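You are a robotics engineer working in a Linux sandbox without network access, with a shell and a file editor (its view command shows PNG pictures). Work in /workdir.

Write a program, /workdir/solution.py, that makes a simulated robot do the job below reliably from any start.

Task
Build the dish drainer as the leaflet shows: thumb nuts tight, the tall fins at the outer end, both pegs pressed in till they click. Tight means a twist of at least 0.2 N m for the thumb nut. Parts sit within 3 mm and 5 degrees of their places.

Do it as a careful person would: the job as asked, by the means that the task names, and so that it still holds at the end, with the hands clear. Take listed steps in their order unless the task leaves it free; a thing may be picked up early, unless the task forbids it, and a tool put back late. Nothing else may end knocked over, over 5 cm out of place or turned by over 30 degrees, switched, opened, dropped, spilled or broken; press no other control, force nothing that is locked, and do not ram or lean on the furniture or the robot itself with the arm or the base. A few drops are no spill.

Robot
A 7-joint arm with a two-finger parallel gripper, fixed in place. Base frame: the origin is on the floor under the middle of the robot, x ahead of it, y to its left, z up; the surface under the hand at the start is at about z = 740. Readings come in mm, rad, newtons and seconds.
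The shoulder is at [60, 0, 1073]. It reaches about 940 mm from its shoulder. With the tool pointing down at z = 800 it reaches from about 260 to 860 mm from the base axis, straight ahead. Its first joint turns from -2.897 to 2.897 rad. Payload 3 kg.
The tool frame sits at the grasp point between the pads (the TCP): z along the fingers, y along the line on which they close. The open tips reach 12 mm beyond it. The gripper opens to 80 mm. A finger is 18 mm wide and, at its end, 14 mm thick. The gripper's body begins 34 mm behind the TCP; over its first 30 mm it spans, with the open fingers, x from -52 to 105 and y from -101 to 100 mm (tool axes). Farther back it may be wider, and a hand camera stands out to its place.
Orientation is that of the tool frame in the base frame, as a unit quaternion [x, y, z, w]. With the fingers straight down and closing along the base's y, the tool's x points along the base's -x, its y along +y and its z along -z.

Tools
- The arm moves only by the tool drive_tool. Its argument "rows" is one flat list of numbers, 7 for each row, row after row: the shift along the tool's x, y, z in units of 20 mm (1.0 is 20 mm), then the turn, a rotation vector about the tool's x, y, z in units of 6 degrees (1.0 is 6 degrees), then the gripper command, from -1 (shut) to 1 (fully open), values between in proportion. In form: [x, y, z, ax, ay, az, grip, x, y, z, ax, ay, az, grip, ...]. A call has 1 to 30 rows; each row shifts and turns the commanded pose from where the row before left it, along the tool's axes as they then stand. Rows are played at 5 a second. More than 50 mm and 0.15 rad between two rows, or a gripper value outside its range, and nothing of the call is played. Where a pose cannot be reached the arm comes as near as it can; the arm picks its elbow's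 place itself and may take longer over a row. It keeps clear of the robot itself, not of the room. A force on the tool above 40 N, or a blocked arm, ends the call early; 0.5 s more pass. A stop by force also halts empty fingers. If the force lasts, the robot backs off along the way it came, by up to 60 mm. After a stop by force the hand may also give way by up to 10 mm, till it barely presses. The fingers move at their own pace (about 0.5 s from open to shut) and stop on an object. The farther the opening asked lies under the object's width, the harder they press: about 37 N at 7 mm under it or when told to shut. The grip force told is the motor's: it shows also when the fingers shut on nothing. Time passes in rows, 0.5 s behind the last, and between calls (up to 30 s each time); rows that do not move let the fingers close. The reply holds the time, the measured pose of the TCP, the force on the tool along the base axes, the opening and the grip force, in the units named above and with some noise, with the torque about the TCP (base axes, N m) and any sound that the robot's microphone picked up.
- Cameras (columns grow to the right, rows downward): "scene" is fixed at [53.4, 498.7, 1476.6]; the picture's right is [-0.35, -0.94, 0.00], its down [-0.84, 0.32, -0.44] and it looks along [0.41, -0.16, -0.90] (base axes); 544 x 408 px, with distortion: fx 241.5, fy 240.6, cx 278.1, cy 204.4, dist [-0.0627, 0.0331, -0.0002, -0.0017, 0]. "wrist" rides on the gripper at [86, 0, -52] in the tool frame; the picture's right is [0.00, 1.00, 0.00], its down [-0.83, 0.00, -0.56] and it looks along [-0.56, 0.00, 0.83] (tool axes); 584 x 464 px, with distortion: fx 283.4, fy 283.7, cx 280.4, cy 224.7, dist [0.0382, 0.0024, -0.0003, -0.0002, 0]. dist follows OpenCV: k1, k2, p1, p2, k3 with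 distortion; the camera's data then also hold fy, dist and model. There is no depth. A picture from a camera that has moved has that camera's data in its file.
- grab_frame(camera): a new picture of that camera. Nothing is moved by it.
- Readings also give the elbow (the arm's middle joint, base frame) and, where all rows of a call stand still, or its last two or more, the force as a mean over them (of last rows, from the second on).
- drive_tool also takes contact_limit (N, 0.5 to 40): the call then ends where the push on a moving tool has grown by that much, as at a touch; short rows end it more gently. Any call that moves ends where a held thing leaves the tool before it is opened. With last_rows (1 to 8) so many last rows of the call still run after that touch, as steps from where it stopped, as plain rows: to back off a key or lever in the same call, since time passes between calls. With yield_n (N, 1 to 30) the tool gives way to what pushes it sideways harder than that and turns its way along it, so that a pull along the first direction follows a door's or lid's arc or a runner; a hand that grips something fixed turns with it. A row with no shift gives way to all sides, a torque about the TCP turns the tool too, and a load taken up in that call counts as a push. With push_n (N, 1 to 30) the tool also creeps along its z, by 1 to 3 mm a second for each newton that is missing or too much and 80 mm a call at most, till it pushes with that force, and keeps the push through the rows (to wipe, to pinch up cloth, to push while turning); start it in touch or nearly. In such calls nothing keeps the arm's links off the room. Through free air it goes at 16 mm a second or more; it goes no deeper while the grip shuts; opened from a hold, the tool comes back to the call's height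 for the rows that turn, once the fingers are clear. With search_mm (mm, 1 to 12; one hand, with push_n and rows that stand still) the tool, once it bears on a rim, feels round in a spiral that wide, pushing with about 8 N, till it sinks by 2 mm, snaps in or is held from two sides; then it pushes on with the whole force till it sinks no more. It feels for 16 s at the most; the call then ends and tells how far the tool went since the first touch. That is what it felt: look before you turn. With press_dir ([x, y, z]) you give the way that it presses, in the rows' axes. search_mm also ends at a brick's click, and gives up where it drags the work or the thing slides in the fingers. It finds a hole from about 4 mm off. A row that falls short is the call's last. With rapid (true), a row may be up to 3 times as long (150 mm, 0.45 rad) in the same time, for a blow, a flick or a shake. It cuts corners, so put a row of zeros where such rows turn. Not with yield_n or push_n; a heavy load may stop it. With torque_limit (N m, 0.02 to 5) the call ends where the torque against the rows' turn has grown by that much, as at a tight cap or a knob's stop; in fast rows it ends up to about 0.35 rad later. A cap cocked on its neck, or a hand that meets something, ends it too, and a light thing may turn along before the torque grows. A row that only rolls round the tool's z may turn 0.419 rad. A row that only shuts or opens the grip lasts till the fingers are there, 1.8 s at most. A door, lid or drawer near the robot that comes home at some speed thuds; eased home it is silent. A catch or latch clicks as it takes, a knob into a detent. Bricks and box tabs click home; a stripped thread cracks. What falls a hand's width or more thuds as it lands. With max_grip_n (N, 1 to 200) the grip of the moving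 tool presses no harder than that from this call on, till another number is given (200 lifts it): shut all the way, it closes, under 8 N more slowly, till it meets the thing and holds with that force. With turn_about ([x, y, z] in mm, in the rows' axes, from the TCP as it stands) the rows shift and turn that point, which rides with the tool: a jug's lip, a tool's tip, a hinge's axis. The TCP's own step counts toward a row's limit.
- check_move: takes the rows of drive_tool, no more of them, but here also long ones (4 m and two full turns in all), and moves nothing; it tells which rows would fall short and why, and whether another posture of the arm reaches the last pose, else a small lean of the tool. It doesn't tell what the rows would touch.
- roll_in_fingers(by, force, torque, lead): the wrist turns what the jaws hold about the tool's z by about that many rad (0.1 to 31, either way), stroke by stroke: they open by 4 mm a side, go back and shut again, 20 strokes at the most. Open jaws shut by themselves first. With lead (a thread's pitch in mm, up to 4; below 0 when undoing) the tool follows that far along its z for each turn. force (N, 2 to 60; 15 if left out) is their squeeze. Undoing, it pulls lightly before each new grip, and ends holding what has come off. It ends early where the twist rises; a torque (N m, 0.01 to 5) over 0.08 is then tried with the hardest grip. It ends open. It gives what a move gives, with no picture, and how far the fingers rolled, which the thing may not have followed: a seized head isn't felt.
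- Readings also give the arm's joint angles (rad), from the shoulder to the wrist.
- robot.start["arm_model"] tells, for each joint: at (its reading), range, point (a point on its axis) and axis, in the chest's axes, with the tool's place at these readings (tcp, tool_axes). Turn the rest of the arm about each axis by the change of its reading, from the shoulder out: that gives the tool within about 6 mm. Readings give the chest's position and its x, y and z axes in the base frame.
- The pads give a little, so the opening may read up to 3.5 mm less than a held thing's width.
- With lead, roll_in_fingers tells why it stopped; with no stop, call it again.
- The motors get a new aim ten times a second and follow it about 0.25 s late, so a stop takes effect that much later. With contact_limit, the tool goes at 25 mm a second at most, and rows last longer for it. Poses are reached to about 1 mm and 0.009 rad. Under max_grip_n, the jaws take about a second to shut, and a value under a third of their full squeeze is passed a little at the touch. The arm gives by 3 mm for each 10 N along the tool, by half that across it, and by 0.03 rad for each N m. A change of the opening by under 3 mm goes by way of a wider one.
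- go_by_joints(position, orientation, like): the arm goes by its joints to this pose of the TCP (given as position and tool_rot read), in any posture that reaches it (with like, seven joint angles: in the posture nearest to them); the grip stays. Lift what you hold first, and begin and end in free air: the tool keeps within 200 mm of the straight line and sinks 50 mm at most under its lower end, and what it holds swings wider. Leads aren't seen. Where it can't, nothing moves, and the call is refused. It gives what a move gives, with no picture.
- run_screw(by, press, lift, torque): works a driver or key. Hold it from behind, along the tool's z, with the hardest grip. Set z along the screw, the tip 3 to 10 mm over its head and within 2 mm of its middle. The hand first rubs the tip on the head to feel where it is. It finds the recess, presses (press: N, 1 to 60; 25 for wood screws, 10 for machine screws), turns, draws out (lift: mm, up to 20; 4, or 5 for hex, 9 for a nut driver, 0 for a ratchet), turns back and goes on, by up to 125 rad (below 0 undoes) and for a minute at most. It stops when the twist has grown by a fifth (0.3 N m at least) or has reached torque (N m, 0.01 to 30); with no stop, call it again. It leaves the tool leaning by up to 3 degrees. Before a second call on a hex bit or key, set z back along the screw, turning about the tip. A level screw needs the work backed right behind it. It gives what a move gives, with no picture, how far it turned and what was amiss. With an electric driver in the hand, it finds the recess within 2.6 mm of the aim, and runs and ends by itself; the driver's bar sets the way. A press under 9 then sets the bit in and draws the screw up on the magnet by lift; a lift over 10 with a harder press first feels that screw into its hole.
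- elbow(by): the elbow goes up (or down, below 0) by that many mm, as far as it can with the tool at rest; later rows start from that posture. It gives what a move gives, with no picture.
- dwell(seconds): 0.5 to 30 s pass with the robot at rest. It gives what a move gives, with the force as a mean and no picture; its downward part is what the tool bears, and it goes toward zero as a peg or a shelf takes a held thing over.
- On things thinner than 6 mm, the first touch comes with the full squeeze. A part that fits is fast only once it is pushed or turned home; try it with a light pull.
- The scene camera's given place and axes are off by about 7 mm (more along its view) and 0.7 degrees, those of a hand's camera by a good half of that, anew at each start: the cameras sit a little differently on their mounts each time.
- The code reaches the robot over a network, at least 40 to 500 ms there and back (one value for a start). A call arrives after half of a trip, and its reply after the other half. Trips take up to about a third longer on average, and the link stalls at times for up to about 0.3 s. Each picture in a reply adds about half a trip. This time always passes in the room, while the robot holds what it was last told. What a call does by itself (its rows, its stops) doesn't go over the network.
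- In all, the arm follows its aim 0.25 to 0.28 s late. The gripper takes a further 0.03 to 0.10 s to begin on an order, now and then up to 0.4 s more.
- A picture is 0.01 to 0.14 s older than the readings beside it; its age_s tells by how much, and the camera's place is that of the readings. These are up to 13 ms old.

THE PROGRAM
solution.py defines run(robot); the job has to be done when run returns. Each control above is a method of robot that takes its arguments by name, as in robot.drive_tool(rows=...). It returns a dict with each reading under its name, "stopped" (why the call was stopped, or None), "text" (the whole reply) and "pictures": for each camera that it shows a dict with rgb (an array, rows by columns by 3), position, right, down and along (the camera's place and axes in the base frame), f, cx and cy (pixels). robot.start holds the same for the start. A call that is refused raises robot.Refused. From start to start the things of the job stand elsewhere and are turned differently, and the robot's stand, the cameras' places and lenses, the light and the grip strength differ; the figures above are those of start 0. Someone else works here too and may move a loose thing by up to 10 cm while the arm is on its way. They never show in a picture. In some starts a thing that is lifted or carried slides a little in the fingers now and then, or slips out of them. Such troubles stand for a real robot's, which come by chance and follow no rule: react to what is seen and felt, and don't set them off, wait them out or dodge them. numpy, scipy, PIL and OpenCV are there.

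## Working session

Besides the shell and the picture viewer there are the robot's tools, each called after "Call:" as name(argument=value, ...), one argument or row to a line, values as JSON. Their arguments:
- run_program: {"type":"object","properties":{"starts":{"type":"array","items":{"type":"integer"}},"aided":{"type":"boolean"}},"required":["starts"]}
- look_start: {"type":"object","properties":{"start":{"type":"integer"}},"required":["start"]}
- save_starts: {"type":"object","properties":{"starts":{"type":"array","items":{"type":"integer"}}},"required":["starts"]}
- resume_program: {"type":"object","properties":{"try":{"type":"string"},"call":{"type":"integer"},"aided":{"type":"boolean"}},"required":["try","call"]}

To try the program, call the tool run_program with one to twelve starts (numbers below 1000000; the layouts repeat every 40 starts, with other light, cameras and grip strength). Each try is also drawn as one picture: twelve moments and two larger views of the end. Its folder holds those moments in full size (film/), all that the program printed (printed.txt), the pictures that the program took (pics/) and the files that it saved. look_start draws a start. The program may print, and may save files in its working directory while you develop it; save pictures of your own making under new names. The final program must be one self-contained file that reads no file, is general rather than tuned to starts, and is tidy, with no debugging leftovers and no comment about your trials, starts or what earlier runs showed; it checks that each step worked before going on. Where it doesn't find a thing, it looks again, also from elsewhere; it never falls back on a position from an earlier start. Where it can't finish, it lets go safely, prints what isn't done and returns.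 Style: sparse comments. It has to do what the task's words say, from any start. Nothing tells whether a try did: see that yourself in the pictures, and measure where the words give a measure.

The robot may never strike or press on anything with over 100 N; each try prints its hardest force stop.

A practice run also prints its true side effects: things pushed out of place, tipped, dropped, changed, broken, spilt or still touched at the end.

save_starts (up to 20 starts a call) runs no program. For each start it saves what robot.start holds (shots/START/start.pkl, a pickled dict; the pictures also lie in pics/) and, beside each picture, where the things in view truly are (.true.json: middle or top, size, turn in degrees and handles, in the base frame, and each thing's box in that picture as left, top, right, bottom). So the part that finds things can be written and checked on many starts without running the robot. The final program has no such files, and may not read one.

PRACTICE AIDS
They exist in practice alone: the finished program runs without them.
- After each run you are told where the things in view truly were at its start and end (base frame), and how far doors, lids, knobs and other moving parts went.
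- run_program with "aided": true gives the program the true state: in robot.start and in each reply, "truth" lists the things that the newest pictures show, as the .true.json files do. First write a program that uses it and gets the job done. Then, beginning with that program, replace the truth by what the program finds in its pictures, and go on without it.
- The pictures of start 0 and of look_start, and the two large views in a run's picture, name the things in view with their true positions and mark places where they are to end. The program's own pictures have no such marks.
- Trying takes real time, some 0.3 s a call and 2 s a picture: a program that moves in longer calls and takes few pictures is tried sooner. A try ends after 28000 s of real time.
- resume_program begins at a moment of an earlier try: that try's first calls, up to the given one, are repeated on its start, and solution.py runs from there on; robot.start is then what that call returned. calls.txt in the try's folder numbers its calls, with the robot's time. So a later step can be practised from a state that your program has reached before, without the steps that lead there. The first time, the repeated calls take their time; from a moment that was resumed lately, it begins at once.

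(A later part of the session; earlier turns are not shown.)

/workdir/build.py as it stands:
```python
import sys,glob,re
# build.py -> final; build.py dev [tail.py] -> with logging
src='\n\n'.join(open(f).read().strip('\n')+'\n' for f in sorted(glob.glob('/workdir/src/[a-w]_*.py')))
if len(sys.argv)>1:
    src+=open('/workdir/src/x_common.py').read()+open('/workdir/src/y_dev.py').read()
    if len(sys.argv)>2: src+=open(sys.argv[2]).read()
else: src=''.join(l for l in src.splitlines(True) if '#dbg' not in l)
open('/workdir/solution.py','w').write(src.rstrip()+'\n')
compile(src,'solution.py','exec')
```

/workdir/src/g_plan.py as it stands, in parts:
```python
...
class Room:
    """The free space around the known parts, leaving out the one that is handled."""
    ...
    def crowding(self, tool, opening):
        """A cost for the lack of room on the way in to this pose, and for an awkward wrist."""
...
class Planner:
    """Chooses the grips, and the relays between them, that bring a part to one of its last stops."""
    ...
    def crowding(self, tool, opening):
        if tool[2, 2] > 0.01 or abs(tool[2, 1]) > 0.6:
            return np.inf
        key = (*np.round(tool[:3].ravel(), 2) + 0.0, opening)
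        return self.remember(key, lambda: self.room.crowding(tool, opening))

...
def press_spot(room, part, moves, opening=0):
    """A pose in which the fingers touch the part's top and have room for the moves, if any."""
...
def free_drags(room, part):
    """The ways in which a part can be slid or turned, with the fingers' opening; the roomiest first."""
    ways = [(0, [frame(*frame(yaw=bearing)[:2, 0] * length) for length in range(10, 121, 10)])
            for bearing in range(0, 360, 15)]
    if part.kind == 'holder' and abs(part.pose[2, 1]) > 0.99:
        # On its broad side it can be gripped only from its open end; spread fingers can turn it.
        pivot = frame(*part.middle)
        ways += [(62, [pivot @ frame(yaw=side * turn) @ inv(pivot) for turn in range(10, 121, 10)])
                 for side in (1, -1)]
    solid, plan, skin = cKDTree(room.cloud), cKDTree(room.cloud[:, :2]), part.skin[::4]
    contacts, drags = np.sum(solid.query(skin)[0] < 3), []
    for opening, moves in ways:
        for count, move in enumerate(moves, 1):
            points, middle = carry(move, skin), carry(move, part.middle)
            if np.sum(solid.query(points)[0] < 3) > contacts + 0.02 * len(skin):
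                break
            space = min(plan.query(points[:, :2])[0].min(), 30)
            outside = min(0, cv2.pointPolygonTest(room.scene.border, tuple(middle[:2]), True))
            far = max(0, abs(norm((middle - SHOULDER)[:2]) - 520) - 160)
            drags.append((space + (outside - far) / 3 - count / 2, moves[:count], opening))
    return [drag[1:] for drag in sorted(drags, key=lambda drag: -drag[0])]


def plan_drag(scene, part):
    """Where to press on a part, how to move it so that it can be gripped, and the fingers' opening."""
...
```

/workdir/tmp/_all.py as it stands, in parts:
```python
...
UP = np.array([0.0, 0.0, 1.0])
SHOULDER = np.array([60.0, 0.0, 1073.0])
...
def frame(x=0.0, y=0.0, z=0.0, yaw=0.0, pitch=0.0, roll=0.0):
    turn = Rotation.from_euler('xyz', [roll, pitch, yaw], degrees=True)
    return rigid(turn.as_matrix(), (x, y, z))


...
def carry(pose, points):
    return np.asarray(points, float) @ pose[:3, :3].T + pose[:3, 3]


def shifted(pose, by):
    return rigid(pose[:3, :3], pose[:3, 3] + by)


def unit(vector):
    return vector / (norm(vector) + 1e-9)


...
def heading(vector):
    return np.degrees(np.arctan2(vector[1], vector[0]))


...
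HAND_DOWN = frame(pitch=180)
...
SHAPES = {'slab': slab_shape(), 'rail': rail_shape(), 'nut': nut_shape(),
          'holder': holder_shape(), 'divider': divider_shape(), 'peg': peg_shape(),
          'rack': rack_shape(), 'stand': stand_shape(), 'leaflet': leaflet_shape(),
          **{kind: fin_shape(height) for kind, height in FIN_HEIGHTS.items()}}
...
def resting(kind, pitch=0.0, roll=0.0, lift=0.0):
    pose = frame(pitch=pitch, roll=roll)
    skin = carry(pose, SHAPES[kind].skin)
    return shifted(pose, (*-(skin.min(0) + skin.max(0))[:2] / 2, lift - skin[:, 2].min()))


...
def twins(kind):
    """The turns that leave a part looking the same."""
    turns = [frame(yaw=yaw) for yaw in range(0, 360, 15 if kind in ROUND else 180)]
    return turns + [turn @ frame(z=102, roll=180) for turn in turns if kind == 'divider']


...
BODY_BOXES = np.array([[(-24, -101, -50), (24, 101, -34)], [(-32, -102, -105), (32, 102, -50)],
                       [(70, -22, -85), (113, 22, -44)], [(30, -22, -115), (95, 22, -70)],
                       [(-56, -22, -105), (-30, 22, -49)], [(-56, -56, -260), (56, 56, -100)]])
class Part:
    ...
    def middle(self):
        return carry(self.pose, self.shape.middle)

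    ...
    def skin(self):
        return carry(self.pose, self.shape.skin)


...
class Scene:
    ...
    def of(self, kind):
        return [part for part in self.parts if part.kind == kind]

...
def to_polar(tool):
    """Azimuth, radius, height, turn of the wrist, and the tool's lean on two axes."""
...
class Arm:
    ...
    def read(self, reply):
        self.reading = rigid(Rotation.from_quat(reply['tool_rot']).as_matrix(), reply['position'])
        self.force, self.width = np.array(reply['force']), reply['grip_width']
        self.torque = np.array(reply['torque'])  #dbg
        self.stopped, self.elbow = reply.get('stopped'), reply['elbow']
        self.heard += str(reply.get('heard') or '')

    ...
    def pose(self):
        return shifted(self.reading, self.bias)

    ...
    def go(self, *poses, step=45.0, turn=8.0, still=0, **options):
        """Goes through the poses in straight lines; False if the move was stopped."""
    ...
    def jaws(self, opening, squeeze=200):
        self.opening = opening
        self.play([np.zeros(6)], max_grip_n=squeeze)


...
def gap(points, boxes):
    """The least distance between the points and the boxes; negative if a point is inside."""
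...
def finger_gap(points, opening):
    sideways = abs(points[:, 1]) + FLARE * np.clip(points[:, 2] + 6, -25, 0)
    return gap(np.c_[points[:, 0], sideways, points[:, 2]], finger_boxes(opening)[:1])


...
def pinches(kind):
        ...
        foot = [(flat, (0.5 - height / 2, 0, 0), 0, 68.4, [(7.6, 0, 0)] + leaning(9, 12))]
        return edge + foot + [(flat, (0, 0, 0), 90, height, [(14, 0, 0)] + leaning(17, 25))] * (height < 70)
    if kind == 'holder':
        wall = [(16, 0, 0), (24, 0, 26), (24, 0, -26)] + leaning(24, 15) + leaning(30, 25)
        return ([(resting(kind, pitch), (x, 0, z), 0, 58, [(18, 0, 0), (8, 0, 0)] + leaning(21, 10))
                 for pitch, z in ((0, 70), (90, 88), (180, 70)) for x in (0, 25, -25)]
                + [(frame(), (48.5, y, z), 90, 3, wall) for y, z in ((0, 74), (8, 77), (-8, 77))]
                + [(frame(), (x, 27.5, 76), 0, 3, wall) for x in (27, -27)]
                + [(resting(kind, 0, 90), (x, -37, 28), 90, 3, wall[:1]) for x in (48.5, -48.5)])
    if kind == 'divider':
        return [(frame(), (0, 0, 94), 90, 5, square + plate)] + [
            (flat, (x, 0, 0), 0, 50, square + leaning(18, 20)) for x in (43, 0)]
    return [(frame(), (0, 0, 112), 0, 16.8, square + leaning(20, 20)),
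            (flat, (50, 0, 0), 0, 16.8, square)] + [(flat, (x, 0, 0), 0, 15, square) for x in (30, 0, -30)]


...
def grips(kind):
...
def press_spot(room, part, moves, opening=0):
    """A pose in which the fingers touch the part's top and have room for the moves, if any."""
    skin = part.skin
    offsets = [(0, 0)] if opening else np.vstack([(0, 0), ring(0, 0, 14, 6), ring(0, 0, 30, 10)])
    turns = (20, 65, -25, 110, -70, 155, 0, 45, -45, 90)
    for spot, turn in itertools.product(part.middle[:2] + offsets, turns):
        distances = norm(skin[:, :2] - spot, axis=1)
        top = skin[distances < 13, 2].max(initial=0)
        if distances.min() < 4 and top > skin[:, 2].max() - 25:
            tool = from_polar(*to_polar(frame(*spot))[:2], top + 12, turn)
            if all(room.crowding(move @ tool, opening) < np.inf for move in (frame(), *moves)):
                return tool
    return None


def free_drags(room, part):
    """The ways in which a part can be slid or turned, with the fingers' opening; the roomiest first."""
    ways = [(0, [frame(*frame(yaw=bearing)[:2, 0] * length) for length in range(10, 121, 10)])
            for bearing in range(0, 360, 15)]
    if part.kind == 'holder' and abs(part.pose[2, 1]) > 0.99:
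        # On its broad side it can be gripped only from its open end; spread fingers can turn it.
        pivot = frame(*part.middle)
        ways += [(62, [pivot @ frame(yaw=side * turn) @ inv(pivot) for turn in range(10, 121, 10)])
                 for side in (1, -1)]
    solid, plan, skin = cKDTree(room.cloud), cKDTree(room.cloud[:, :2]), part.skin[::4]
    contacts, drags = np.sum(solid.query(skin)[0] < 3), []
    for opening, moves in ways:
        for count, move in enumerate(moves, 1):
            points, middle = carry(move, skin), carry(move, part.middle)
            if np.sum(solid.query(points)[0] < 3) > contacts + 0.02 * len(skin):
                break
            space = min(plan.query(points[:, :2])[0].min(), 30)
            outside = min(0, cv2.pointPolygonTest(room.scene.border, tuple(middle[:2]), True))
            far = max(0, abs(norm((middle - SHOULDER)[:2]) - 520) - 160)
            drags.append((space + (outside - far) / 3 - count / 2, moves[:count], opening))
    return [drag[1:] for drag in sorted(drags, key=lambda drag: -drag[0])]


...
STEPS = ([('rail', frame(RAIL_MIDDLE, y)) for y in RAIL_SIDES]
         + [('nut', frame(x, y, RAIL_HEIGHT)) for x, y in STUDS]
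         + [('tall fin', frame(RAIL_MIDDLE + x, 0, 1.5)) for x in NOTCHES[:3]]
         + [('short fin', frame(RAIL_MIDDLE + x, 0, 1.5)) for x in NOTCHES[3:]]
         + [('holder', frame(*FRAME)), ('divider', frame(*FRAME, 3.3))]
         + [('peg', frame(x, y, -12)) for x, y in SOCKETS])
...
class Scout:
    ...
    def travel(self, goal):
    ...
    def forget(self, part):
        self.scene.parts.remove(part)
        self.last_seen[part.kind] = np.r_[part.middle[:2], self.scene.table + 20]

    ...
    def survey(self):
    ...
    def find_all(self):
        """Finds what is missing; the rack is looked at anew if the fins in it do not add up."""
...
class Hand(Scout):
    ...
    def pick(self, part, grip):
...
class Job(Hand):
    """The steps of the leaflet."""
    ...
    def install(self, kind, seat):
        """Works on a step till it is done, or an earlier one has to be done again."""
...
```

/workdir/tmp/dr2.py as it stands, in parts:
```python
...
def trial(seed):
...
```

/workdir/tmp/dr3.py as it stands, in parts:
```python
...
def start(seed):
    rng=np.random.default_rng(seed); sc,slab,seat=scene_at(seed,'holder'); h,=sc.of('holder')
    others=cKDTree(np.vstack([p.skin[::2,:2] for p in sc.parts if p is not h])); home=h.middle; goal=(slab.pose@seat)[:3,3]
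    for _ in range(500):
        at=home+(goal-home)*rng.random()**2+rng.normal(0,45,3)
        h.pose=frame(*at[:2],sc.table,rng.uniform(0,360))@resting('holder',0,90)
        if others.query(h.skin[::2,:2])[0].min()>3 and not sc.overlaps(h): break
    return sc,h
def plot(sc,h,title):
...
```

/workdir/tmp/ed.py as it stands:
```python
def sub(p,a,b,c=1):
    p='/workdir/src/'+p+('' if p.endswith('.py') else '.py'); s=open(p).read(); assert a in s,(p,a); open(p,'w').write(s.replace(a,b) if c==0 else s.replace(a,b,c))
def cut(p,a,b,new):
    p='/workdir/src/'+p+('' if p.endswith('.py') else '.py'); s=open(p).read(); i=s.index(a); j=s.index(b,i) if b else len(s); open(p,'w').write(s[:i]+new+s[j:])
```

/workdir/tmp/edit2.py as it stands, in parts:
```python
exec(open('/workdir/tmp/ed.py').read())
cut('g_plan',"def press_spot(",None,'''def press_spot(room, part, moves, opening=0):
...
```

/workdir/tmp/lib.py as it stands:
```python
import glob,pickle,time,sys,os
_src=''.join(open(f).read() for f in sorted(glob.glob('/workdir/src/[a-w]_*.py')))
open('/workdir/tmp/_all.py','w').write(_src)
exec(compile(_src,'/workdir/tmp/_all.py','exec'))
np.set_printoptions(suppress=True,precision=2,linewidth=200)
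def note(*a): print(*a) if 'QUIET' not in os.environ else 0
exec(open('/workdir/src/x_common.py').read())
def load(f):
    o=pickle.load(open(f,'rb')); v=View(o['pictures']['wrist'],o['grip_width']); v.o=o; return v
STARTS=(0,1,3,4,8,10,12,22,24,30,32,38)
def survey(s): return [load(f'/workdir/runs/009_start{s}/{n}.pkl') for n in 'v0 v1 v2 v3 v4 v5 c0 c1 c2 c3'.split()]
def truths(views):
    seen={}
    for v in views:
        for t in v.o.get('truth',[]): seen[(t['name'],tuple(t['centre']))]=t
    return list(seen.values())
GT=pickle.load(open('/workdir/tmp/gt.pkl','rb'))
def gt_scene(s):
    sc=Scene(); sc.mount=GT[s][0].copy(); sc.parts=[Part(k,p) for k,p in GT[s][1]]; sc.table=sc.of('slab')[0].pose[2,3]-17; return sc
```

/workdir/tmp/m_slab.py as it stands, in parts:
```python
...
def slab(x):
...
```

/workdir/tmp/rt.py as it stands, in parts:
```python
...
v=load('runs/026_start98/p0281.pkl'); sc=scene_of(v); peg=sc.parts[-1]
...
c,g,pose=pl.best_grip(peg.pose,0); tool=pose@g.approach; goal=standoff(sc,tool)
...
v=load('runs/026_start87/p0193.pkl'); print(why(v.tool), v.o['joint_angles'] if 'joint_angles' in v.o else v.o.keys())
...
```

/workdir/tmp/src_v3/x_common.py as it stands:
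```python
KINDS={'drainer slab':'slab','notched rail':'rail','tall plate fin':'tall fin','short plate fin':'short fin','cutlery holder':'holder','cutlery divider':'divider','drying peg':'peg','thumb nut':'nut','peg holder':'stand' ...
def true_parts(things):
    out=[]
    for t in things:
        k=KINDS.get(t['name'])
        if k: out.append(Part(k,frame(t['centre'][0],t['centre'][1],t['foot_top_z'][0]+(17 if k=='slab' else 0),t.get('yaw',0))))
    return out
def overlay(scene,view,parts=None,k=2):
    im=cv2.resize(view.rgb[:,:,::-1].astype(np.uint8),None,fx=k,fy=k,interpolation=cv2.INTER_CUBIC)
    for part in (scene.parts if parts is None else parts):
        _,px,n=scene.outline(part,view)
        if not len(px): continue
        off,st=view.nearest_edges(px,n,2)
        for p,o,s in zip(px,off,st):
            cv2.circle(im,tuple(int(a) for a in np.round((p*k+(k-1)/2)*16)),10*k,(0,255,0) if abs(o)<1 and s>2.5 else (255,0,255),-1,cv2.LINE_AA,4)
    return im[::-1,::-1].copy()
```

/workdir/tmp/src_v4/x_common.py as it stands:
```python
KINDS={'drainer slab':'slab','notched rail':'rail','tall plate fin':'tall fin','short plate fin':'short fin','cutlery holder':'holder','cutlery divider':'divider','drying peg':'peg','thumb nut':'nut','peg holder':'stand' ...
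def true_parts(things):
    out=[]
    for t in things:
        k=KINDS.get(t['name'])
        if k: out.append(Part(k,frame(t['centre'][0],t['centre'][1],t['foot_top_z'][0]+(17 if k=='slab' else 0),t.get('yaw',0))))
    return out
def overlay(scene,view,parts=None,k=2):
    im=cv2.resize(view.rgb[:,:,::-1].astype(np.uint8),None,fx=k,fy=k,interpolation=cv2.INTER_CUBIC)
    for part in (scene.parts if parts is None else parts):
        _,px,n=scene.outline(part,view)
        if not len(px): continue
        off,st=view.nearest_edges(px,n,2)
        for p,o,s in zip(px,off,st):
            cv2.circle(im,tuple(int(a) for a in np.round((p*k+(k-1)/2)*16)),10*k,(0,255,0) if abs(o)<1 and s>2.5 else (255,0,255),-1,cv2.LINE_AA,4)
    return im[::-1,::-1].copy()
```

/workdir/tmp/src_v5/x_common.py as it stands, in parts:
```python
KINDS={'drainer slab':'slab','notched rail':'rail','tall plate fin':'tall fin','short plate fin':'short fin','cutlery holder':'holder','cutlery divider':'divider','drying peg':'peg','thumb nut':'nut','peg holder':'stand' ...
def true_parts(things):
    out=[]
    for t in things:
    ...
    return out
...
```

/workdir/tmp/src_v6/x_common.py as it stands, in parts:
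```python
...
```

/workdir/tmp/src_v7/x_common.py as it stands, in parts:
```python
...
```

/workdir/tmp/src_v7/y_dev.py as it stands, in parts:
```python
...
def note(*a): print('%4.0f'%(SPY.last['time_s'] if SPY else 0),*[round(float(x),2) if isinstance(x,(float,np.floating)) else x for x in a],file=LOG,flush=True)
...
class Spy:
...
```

View /workdir/tmp/v.png

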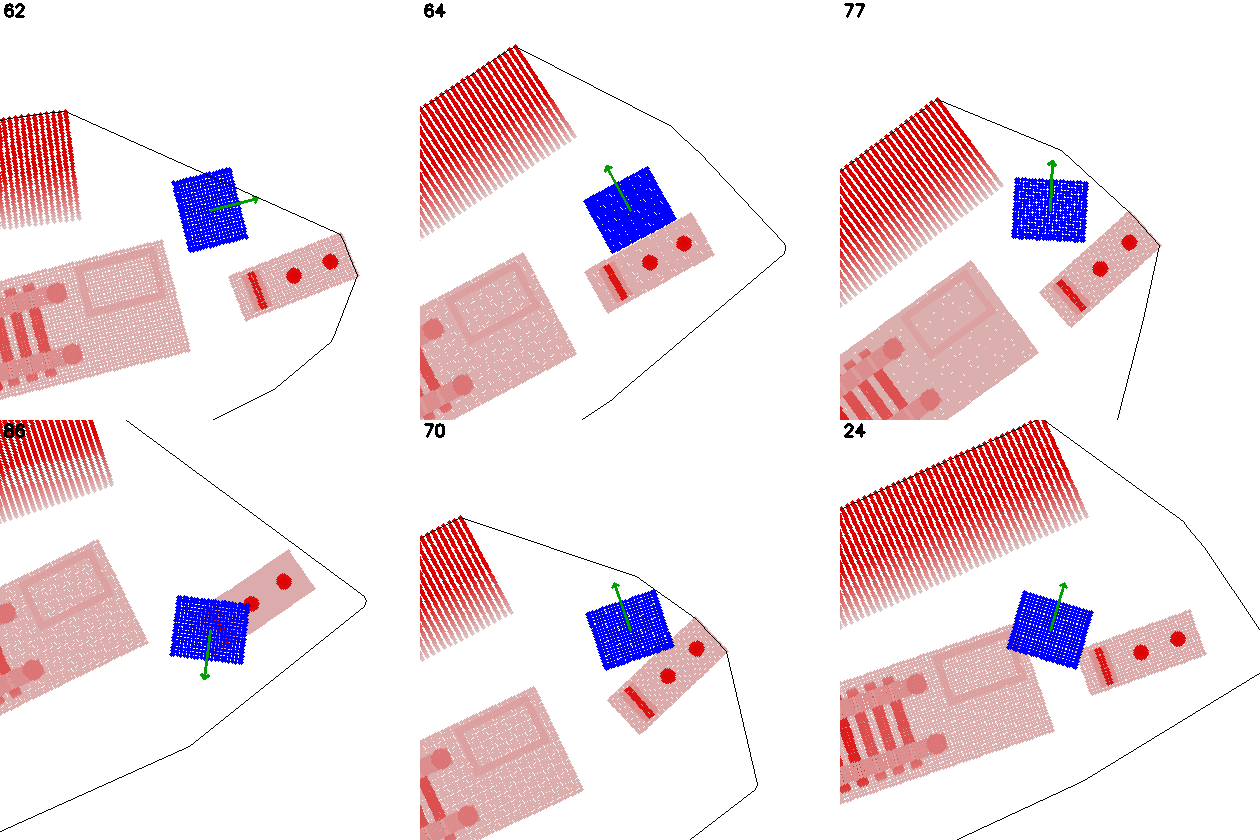

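```bash
cd /workdir; cat > tmp/dr4.py <<'E'
import os; os.environ['QUIET']='1'
exec(open('/workdir/tmp/lib.py').read())
kind='holder'; skin=SHAPES[kind].skin; rest=resting(kind,0,90)
dense=np.array([(x,y,82) for x in np.arange(-50,50.1,0.5) for y in (-29,-26,26,29)]+[(x,y,82) for y in np.arange(-29,29.1,0.5) for x in (-50,-47,47,50)])
for y,z in ((-37,28),(-39,26),(-41,26),(-41,28),(-42,28),(-43,28),(-44,28),(-46,28)):
    out=[]
    for pitch in (12,18,24,30,36,48):
        best=None
        for back in (0,180):
          for s in (1,-1):
            ap=inv(rest)@frame(48.5,y,z,90+back)@frame(pitch=s*pitch)@HAND_DOWN
            if ap[2,2]>0: continue
            b=gap(carry(inv(ap),np.r_[skin,dense]),BODY_BOXES); f=finger_gap(carry(inv(ap),np.r_[skin,dense]),19)
            pad=carry(ap,[(u,0,w) for u in np.arange(-8.5,9) for w in np.arange(-8,11)]); ov=(pad[:,2]<82).mean()
            out.append('%d: b%.0f f%.1f o%.2f'%(pitch,b,f,ov))
    print(y,z,' | '.join(out))
print([ (round(np.degrees(np.arccos(-g.pose[2,2]))), g.pose[:3,3].round()) for g in grips(kind) if g.width==3 and abs(g.pose[1,3])<3 and g.pose[2,3]>75])
E
OMP_NUM_THREADS=1 python3 tmp/dr4.py
```

```text
-37 28 12: b4 f-6.8 o0.74 | 12: b4 f-6.8 o0.74 | 18: b4 f-4.5 o0.75 | 18: b4 f-4.5 o0.75 | 24: b5 f-1.7 o0.77 | 24: b5 f-1.7 o0.77 | 30: b6 f1.0 o0.78 | 30: b6 f1.0 o0.78 | 36: b7 f3.6 o0.79 | 36: b7 f3.6 o0.79 | 48: b11 f8.0 o0.80 | 48: b11 f8.0 o0.80
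-39 26 12: b2 f-4.9 o0.63 | 12: b2 f-4.9 o0.63 | 18: b3 f-1.9 o0.63 | 18: b3 f-1.9 o0.63 | 24: b4 f1.0 o0.65 | 24: b4 f1.0 o0.65 | 30: b5 f3.8 o0.66 | 30: b5 f3.8 o0.66 | 36: b7 f6.4 o0.68 | 36: b7 f6.4 o0.68 | 48: b11 f8.0 o0.68 | 48: b11 f8.0 o0.68
-41 26 12: b3 f-3.0 o0.51 | 12: b3 f-3.0 o0.51 | 18: b4 f-0.0 o0.52 | 18: b4 f-0.0 o0.52 | 24: b5 f2.8 o0.52 | 24: b5 f2.8 o0.52 | 30: b6 f5.5 o0.53 | 30: b6 f5.5 o0.53 | 36: b8 f8.0 o0.54 | 36: b8 f8.0 o0.54 | 48: b13 f8.0 o0.55 | 48: b13 f8.0 o0.55
-41 28 12: b5 f-3.4 o0.51 | 12: b5 f-3.4 o0.51 | 18: b5 f-0.7 o0.52 | 18: b5 f-0.7 o0.52 | 24: b7 f2.0 o0.52 | 24: b7 f2.0 o0.52 | 30: b8 f4.5 o0.53 | 30: b8 f4.5 o0.53 | 36: b10 f6.9 o0.54 | 36: b10 f6.9 o0.54 | 48: b14 f8.0 o0.55 | 48: b14 f8.0 o0.55
-42 28 12: b5 f-2.4 o0.45 | 12: b5 f-2.4 o0.45 | 18: b6 f0.3 o0.46 | 18: b6 f0.3 o0.46 | 24: b7 f2.9 o0.46 | 24: b7 f2.9 o0.46 | 30: b9 f5.4 o0.47 | 30: b9 f5.4 o0.47 | 36: b10 f7.7 o0.47 | 36: b10 f7.7 o0.47 | 48: b15 f8.0 o0.48 | 48: b15 f8.0 o0.48
-43 28 12: b5 f-1.4 o0.40 | 12: b5 f-1.4 o0.40 | 18: b6 f1.2 o0.40 | 18: b6 f1.2 o0.40 | 24: b7 f3.8 o0.40 | 24: b7 f3.8 o0.40 | 30: b9 f6.2 o0.40 | 30: b9 f6.2 o0.40 | 36: b11 f8.0 o0.40 | 36: b11 f8.0 o0.40 | 48: b15 f8.0 o0.41 | 48: b15 f8.0 o0.41
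-44 28 12: b5 f-0.5 o0.34 | 12: b5 f-0.5 o0.34 | 18: b6 f2.2 o0.34 | 18: b6 f2.2 o0.34 | 24: b8 f4.7 o0.34 | 24: b8 f4.7 o0.34 | 30: b10 f7.1 o0.34 | 30: b10 f7.1 o0.34 | 36: b11 f8.0 o0.34 | 36: b11 f8.0 o0.34 | 48: b16 f8.0 o0.35 | 48: b16 f8.0 o0.35
-46 28 12: b6 f1.5 o0.23 | 12: b6 f1.5 o0.23 | 18: b7 f4.1 o0.22 | 18: b7 f4.1 o0.22 | 24: b9 f6.5 o0.22 | 24: b9 f6.5 o0.22 | 30: b11 f8.0 o0.22 | 30: b11 f8.0 o0.22 | 36: b13 f8.0 o0.22 | 36: b13 f8.0 o0.22 | 48: b18 f8.0 o0.23 | 48: b18 f8.0 o0.23
[(54, array([48., -1., 78.])), (42, array([48., -1., 78.])), (54, array([48., -1., 78.])), (42, array([48., -1., 78.])), (54, array([-48.,  -1.,  78.])), (42, array([-48.,  -1.,  78.])), (54, array([-48.,  -1.,  78.])), (42, array([-48.,  -1.,  78.]))]
```

```bash
cd /workdir; cat > tmp/edit3.py <<'E'
exec(open('/workdir/tmp/ed.py').read())
sub('g_plan',"""                + [(resting(kind, 0, 90), (x, -37, 28), 90, 3, wall[:1]) for x in (48.5, -48.5)])
""","""                + [(resting(kind, 0, 90), (x, y, 28), 90, 3, wall[:1])
                   for x in (48.5, -48.5) for y in (-37, -42)])
""")
sub('g_plan',"""    for spot, turn in itertools.product(part.middle[:2] + offsets, turns):
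""","""    for lean, spot, turn in itertools.product([0] if opening else [0, -22], part.middle[:2] + offsets, turns):
""")
sub('g_plan',"top + 12, turn)","top + 12, turn, 0, lean)")
E
python3 tmp/edit3.py; python3 build.py dev; sed -i 's/    log=\[.r%.0f/    else: return ["invalid"],0\n&/' tmp/dr2.py
(OMP_NUM_THREADS=1 timeout 570 python3 tmp/dr2.py 0 60 > tmp/mc_a.txt 2>&1 & OMP_NUM_THREADS=1 timeout 570 python3 tmp/dr2.py 60 120 > tmp/mc_b.txt 2>&1; wait); cat tmp/mc_a.txt tmp/mc_b.txt | wc -l;  cat tmp/mc_a.txt tmp/mc_b.txt | grep -v "r[0-9]* plan" | paste -sd'|' | fold -w 4000
```

```text
120
0 0s invalid|1 0s invalid|2 0s invalid|3 0s invalid|4 0s invalid|5 0s invalid|6 0s invalid|7 0s invalid|8 0s invalid|9 0s invalid|10 0s invalid|11 0s invalid|12 0s invalid|13 0s invalid|14 0s invalid|15 0s invalid|16 0s invalid|17 0s invalid|18 0s invalid|19 0s invalid|20 0s invalid|21 0s invalid|22 0s invalid|23 0s invalid|24 0s invalid|25 0s invalid|26 0s invalid|27 0s invalid|28 0s invalid|29 0s invalid|30 0s invalid|31 0s invalid|32 0s invalid|33 0s invalid|34 0s invalid|35 0s invalid|36 0s invalid|37 0s invalid|38 0s invalid|39 0s invalid|40 0s invalid|41 0s invalid|42 0s invalid|43 0s invalid|44 0s invalid|45 0s invalid|46 0s invalid|47 0s invalid|48 0s invalid|49 0s invalid|50 0s invalid|51 0s invalid|52 0s invalid|53 0s invalid|54 0s invalid|55 0s invalid|56 0s invalid|57 0s invalid|58 0s invalid|59 0s invalid|60 0s invalid|61 0s invalid|62 0s invalid|63 0s invalid|64 0s invalid|65 0s invalid|66 0s invalid|67 0s invalid|68 0s invalid|69 0s invalid|70 0s invalid|71 0s invalid|72 0s invalid|73 0s invalid|74 0s invalid|75 0s invalid|76 0s invalid|77 0s invalid|78 0s invalid|79 0s invalid|80 0s invalid|81 0s invalid|82 0s invalid|83 0s invalid|84 0s invalid|85 0s invalid|86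 0s invalid|87 0s invalid|88 0s invalid|89 0s invalid|90 0s invalid|91 0s invalid|92 0s invalid|93 0s invalid|94 0s invalid|95 0s invalid|96 0s invalid|97 0s invalid|98 0s invalid|99 0s invalid|100 0s invalid|101 0s invalid|102 0s invalid|103 0s invalid|104 0s invalid|105 0s invalid|106 0s invalid|107 0s invalid|108 0s invalid|109 0s invalid|110 0s invalid|111 0s invalid|112 0s invalid|113 0s invalid|114 0s invalid|115 0s invalid|116 0s invalid|117 0s invalid|118 0s invalid|119 0s invalid
```

```bash
cd /workdir; sed -i 's/min()>3 and not sc.overlaps(h): break/min()>4: break/' tmp/dr2.py tmp/dr3.py
(OMP_NUM_THREADS=1 timeout 570 python3 tmp/dr2.py 0 60 > tmp/mc_a.txt 2>&1 & OMP_NUM_THREADS=1 timeout 570 python3 tmp/dr2.py 60 120 > tmp/mc_b.txt 2>&1; wait); cat tmp/mc_a.txt tmp/mc_b.txt | wc -l;  cat tmp/mc_a.txt tmp/mc_b.txt | grep -v "r[0-9]* plan" | paste -sd'|' | fold -w 4000 | cut -c1-3000
```

```text
104
0 10s r720 shift 50 plan 1|1 45s r745 turn -40 shift 40 shift 40 shift 40 shift 40 shift 40 shift 40 shift 40 FAIL|7 15s r712 shift 120 plan 1|9 12s r885 shift 60 plan 1|10 11s r818 shift 70 plan 1|11 10s r675 shift 40 plan 1|13 15s r709 shift 90 plan 1|14 10s r717 shift 80 plan 1|19 76s r900 STUCK|20 12s r757 shift 120 plan 1|22 55s r805 shift 120 turn -40 shift 40 shift 40 shift 40 shift 40 shift 40 shift 40 FAIL|23 13s r780 turn 40 plan 1|24 1s r798 shift 70 plan 0|26 9s r711 shift 30 plan 1|29 12s r739 shift 40 plan 1|30 18s r878 shift 60 shift 90 shift 40 shift 120 plan 0|31 10s r732 shift 70 plan 1|32 11s r703 turn -30 plan 1|33 9s r791 shift 40 plan 1|34 10s r686 turn -80 plan 1|35 9s r720 shift 60 plan 1|37 10s r781 shift 40 plan 1|39 11s r684 turn 50 plan 1|42 9s r748 shift 70 plan 1|44 9s r781 shift 100 plan 1|47 16s r708 shift 40 turn -40 turn -30 plan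 0|60 14s r681 shift 30 plan 1|61 22s r814 shift 120 turn 40 plan 1|62 17s r734 shift 60 plan 1|63 14s r792 turn -100 shift 40 plan 1|65 14s r766 turn -60 shift 90 plan 1|67 5s r579 turn 60 plan 0|69 13s r721 turn 10 plan 1|71 13s r716 turn 70 plan 1|73 16s r820 shift 60 plan 1|76 18s r824 shift 120 turn 90 plan 1|77 18s r785 shift 90 plan 1|79 10s r705 shift 90 plan 1|81 9s r774 turn 30 plan 1|82 9s r697 shift 30 plan 1|84 1s r608 shift 30 plan 0|85 11s r750 shift 50 plan 1|87 12s r753 turn -110 shift 50 plan 1|89 9s r836 shift 110 plan 1|90 11s r732 shift 70 plan 1|94 13s r753 turn -70 plan 1|95 48s r777 shift 90 shift 40 shift 40 shift 40 shift 40 shift 40 shift 40 shift 40 FAIL|97 47s r770 shift 40 shift 40 shift 40 shift 40 shift 40 shift 40 shift 40 shift 40 FAIL|98 8s r703 shift 60 plan 1|104 13s r763 shift 110 plan 1|105 12s r747 turn -60 plan 1|110 20s r828 shift 40 shift 90 shift 50 plan 1|112 11s r724 shift 90 plan 1|113 16s r854 shift 80 turn 40 plan 1
```

```bash
cd /workdir; OMP_NUM_THREADS=1 python3 tmp/dr3.py 1 22 95 97 19 30
```

```text
(no output)
```

View /workdir/tmp/v.png

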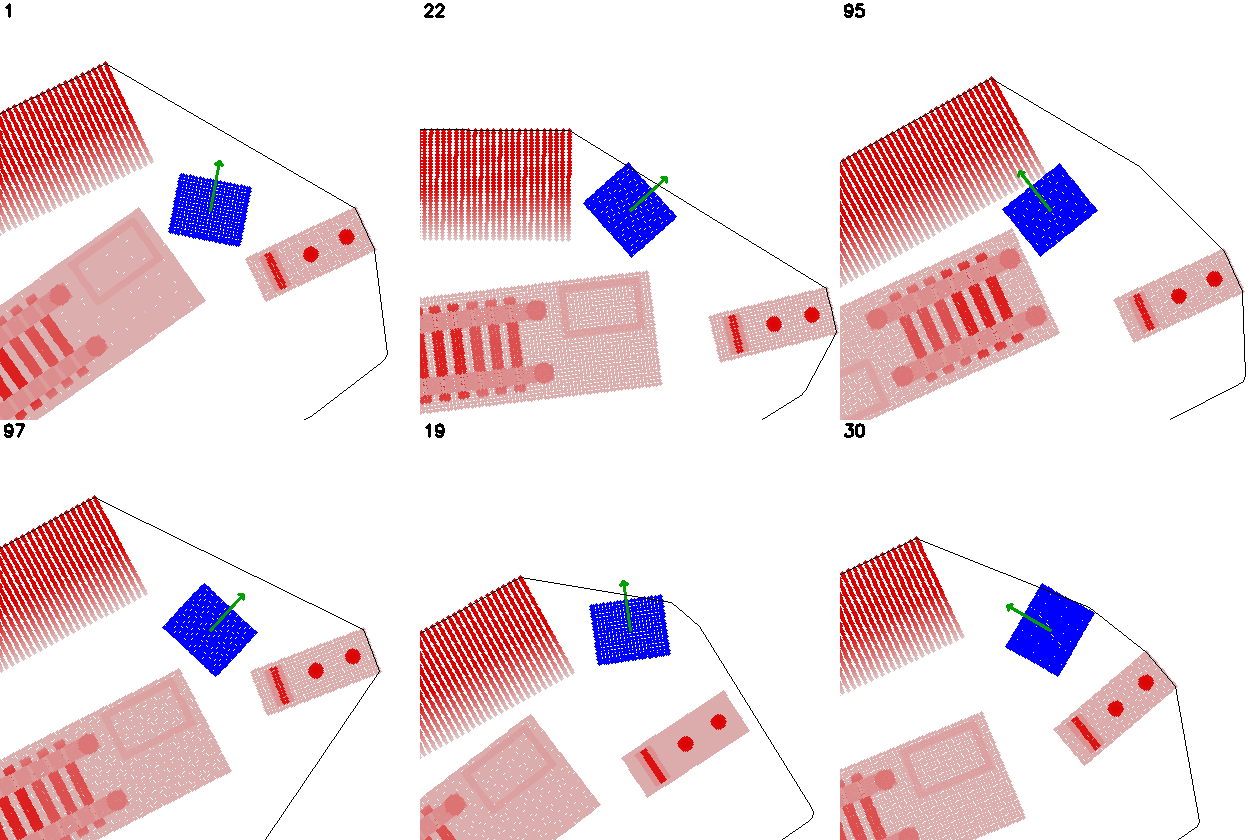

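```bash
cd /workdir; cat > tmp/edit4.py <<'E'
exec(open('/workdir/tmp/ed.py').read())
sub('g_plan',"""            drags.append((space + (outside - far) / 3 - count / 2, moves[:count], opening))
""","""            facing = unit(SHOULDER - middle) @ (move @ part.pose)[:3, 2]
            drags.append((space + (outside - far) / 3 + 25 * facing - count / 2, moves[:count], opening))
""")
sub('g_plan',"with the fingers' opening; the roomiest first.","with the fingers' opening; the best first.")
E
python3 tmp/edit4.py; python3 build.py dev
cat > tmp/dr5.py <<'E'
import sys; seeds=list(map(int,sys.argv[1:])); sys.argv=['x','lib']
exec(open('/workdir/tmp/dr2.py').read())
for seed in seeds:
    log,t=trial(seed); print(seed,'%.0fs'%t,*log,flush=True)
E
(OMP_NUM_THREADS=1 timeout 570 python3 tmp/dr5.py 1 22 30 47 61 63 23 $(seq 120 160) > tmp/mc_a.txt 2>&1 & OMP_NUM_THREADS=1 timeout 570 python3 tmp/dr5.py 95 97 110 76 87 $(seq 161 200) > tmp/mc_b.txt 2>&1; wait); cat tmp/mc_a.txt tmp/mc_b.txt | wc -l;  cat tmp/mc_a.txt tmp/mc_b.txt | grep -v "r[0-9]* plan" | paste -sd'|' | cut -c1-3000
```

```text
74
1 35s r745 turn -40 turn -40 turn -40 shift 50 plan 1|22 32s r805 shift 120 turn -40 turn -40 shift 20 plan 1|30 18s r878 shift 60 shift 90 shift 40 shift 120 plan 0|47 16s r708 shift 40 turn -40 turn -30 plan 0|61 17s r814 shift 120 turn 100 plan 1|63 12s r792 turn -100 shift 40 plan 1|23 14s r780 turn -40 plan 1|121 8s r723 shift 30 plan 1|122 9s r676 turn -70 plan 1|123 8s r601 shift 70 plan 1|125 10s r748 shift 80 plan 1|126 9s r654 turn -10 plan 1|128 17s r883 shift 120 turn 120 plan 1|129 83s r947 STUCK|130 12s r778 shift 100 plan 1|131 9s r588 shift 30 plan 1|134 10s r713 shift 40 plan 1|135 11s r773 shift 30 plan 1|137 9s r762 shift 60 plan 1|138 2s r735 turn 60 plan 0|139 87s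 r863 STUCK|141 10s r813 shift 120 plan 1|142 12s r738 shift 10 plan 1|143 11s r751 turn 120 plan 1|144 18s r754 turn -80 shift 40 plan 1|145 5s r655 turn -90 plan 0|148 10s r855 shift 120 plan 1|95 49s r777 shift 90 shift 40 shift 40 shift 40 shift 40 shift 40 shift 40 shift 40 FAIL|97 48s r770 shift 40 shift 40 shift 40 shift 40 shift 40 shift 40 shift 40 shift 40 FAIL|110 12s r828 shift 40 shift 90 turn 30 shift 120 plan 0|76 16s r824 shift 120 turn 110 plan 1|87 2s r753 turn -120 turn -40 plan 0|161 8s r792 turn 120 plan 1|164 8s r784 shift 120 plan 1|165 11s r752 shift 50 plan 1|167 23s r725 shift 40 shift 40 turn 60 plan 0|169 14s r829 shift 40 shift 80 shift 70 plan 0|171 1s r777 turn -120 plan 0|173 12s r736 turn 120 plan 1|174 10s r723 turn 120 plan 1|175 17s r732 turn -40 plan 1|176 9s r731 shift 30 plan 1|179 111s r815 STUCK|180 9s r707 turn 100 plan 1|181 89s r902 STUCK|182 11s r810 shift 80 plan 1|183 12s r726 turn -30 plan 1|184 3s r833 shift 60 plan 0|185 9s r754 turn 120 plan 1|186 1s r737 turn -120 plan 0|189 12s r689 shift 10 plan 1|192 12s r701 turn -70 shift 20 plan 1
```

```bash
cd /workdir; grep -n "facing" src/g_plan.py; cat > tmp/dr6.py <<'E'
import sys; seeds=list(map(int,sys.argv[1:])); sys.argv=['x','lib']
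exec(open('/workdir/tmp/dr3.py').read().split("if __name__")[0].split('\n',1)[1])
ims=[]
for s in seeds:
    sc,h=start(s)
    if s in (95,97):
        for _ in range(3):
            tool,move,op=plan_drag(sc,h); h.pose=move@h.pose
    room=Room(sc,h); dr=free_drags(room,h)
    turns=[round(heading(m[-1][:3,0])) for m,o in dr if o]
    print(s,'r',to_polar(frame(*h.middle))[1].round(),'n',len(dr),'turns',turns,'press turn',[press_spot(room,h,m[::-3],o) is not None for m,o in dr if o][:6],'press still',press_spot(room,h,[]) is not None,press_spot(room,h,[],62) is not None)
    ims.append(plot(sc,h,str(s)))
cv2.imwrite('/workdir/tmp/v.png',cv2.resize(np.hstack(ims),None,fx=0.8,fy=0.8,interpolation=cv2.INTER_AREA))
E
OMP_NUM_THREADS=1 python3 tmp/dr6.py 95 97 139 179
```

```text
351:            facing = unit(SHOULDER - middle) @ (move @ part.pose)[:3, 2]
352:            drags.append((space + (outside - far) / 3 + 25 * facing - count / 2, moves[:count], opening))
95 r 709.0 n 189 turns [100, 90, 80, 110, 120, 70, 60, -10, 20, 10, 30, 50, 40, -100, -20, -110, -90, -120, -80, -30, -70, -40, -60, -50] press turn [False, False, False, False, False, False] press still True True
97 r 798.0 n 257 turns [-120, -110, -100, -90, -80, -70, -60, -50, -40, -30, -20, 120, -10, 110, 100, 90, 80, 10, 70, 30, 20, 60, 40, 50] press turn [False, False, False, False, False, False] press still True False
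139 r 863.0 n 253 turns [20, -10, 10, -20, -30, 30, 40, -40, 50, -50, -60, 60, 70, 80, 90, 100, 110, 120] press turn [False, False, False, False, False, False] press still False False
179 r 815.0 n 234 turns [-30, -20, -40, -50, -10, -60, -70, -80, -110, -90, -120, -100, 10, 20, 30, 60, 40, 50, 70, 80, 90, 100, 110, 120] press turn [False, False, False, False, False, False] press still False False
```

View /workdir/tmp/v.png

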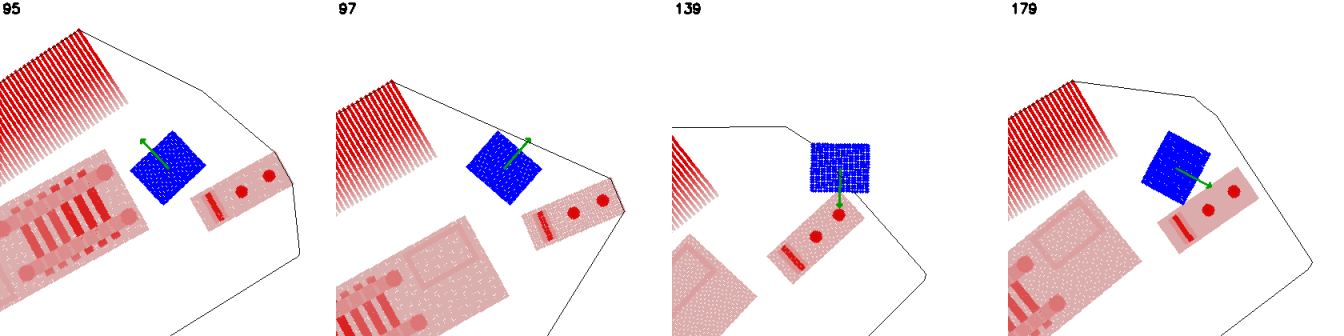

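```bash
cd /workdir; cat > tmp/edit5.py <<'E'
exec(open('/workdir/tmp/ed.py').read())
sub('g_plan',"cKDTree(room.cloud[:, :2]), part.skin[::4]","cKDTree(room.cloud[:, :2]), part.skin[::2]")
sub('g_plan',"[0] < 3) > contacts + 0.02 * len(skin):","[0] < 3) > 1.5 * contacts + 2:")
E
python3 tmp/edit5.py; sed -n '/^def free_drags/,$p' src/g_plan.py; cat > tmp/side_tail.py <<'E'

def run(robot):
  try:
    robot=Spy(robot); job=Job(robot); job.survey(); sc=job.scene; arm=job.arm
    rng=np.random.default_rng(int(abs(sc.mount[0,3])*1e4))
    STEPS[:]=[s for s in STEPS if s[0]=='holder']; seat=STEPS[0][1]
    home=sc.of('holder')[0].middle
    for n in range(3):
        h,=sc.of('holder'); h.seat=None
        P=Planner(sc,h,[]); ok=[(g.cost+P.crowding(h.pose@t@g.approach,g.opening),i,g,t) for i,g in enumerate(P.grips) if g.width==58 and g.cost<3 for t in twins('holder')]
        _,_,g,t=min(ok,key=lambda o:o[:2]); h.pose=h.pose@t
        try:
            job.pick(h,g); room=Room(sc,h); others=cKDTree(room.cloud[:,:2]); goal=(job.slab.pose@seat)[:3,3]
            for _ in range(3000):
                at=home+(goal-home)*rng.random()*0.7+rng.normal(0,50,3)
                pose=frame(*at[:2],sc.table,rng.uniform(0,360))@resting('holder',0,48,12); tool=pose@inv(job.in_hand)
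                lie=carry(pose@inv(resting('holder',0,48,12))@frame(y=-10)@resting('holder',0,90),h.shape.skin[::4])
                if others.query(lie[:,:2])[0].min()>8 and room.crowding(tool,80)<np.inf: break
            else: note('WARN no test place'); return
            job.travel(shifted(tool,70*UP)); arm.go(tool,step=10); arm.jaws(80); job.held=None; h.pose=pose
            arm.go(arm.aim@frame(z=-60),step=20); job.forget(h)
            note('WARN TEST tipped',n)
        except Setback as e: note('WARN TEST setback',e); job.find_all(); continue
        job.install('holder',seat); note('WARN TEST done',n)
  except Exception: note(traceback.format_exc())
  note('END')
E
python3 build.py dev tmp/side_tail.py
```

```text
def free_drags(room, part):
    """The ways in which a part can be slid or turned, with the fingers' opening; the best first."""
    ways = [(0, [frame(*frame(yaw=bearing)[:2, 0] * length) for length in range(10, 121, 10)])
            for bearing in range(0, 360, 15)]
    if part.kind == 'holder' and abs(part.pose[2, 1]) > 0.99:
        # On its broad side it can be gripped only from its open end; spread fingers can turn it.
        pivot = frame(*part.middle)
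        ways += [(62, [pivot @ frame(yaw=side * turn) @ inv(pivot) for turn in range(10, 121, 10)])
                 for side in (1, -1)]
    solid, plan, skin = cKDTree(room.cloud), cKDTree(room.cloud[:, :2]), part.skin[::2]
    contacts, drags = np.sum(solid.query(skin)[0] < 3), []
    for opening, moves in ways:
        for count, move in enumerate(moves, 1):
            points, middle = carry(move, skin), carry(move, part.middle)
            if np.sum(solid.query(points)[0] < 3) > 1.5 * contacts + 2:
                break
            space = min(plan.query(points[:, :2])[0].min(), 30)
            outside = min(0, cv2.pointPolygonTest(room.scene.border, tuple(middle[:2]), True))
            far = max(0, abs(norm((middle - SHOULDER)[:2]) - 520) - 160)
            facing = unit(SHOULDER - middle) @ (move @ part.pose)[:3, 2]
            drags.append((space + (outside - far) / 3 + 25 * facing - count / 2, moves[:count], opening))
    return [drag[1:] for drag in sorted(drags, key=lambda drag: -drag[0])]


def plan_drag(scene, part):
    """Where to press on a part, how to move it so that it can be gripped, and the fingers' opening."""
    planner = Planner(scene, part, [])
    drags = free_drags(planner.room, part)
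    useful = ((moves, opening) for moves, opening in drags
              if all(planner.can_grip(move @ part.pose) for move in moves[-2:]))
    for moves, opening in itertools.chain(useful, (drag for drag in drags if len(drag[0]) > 3), drags):
        tool = press_spot(planner.room, part, moves[::-3], opening)
        if tool is not None:
            return tool, moves[-1], opening
    raise Setback(f'no way was found to pick up the {part.kind}')
```

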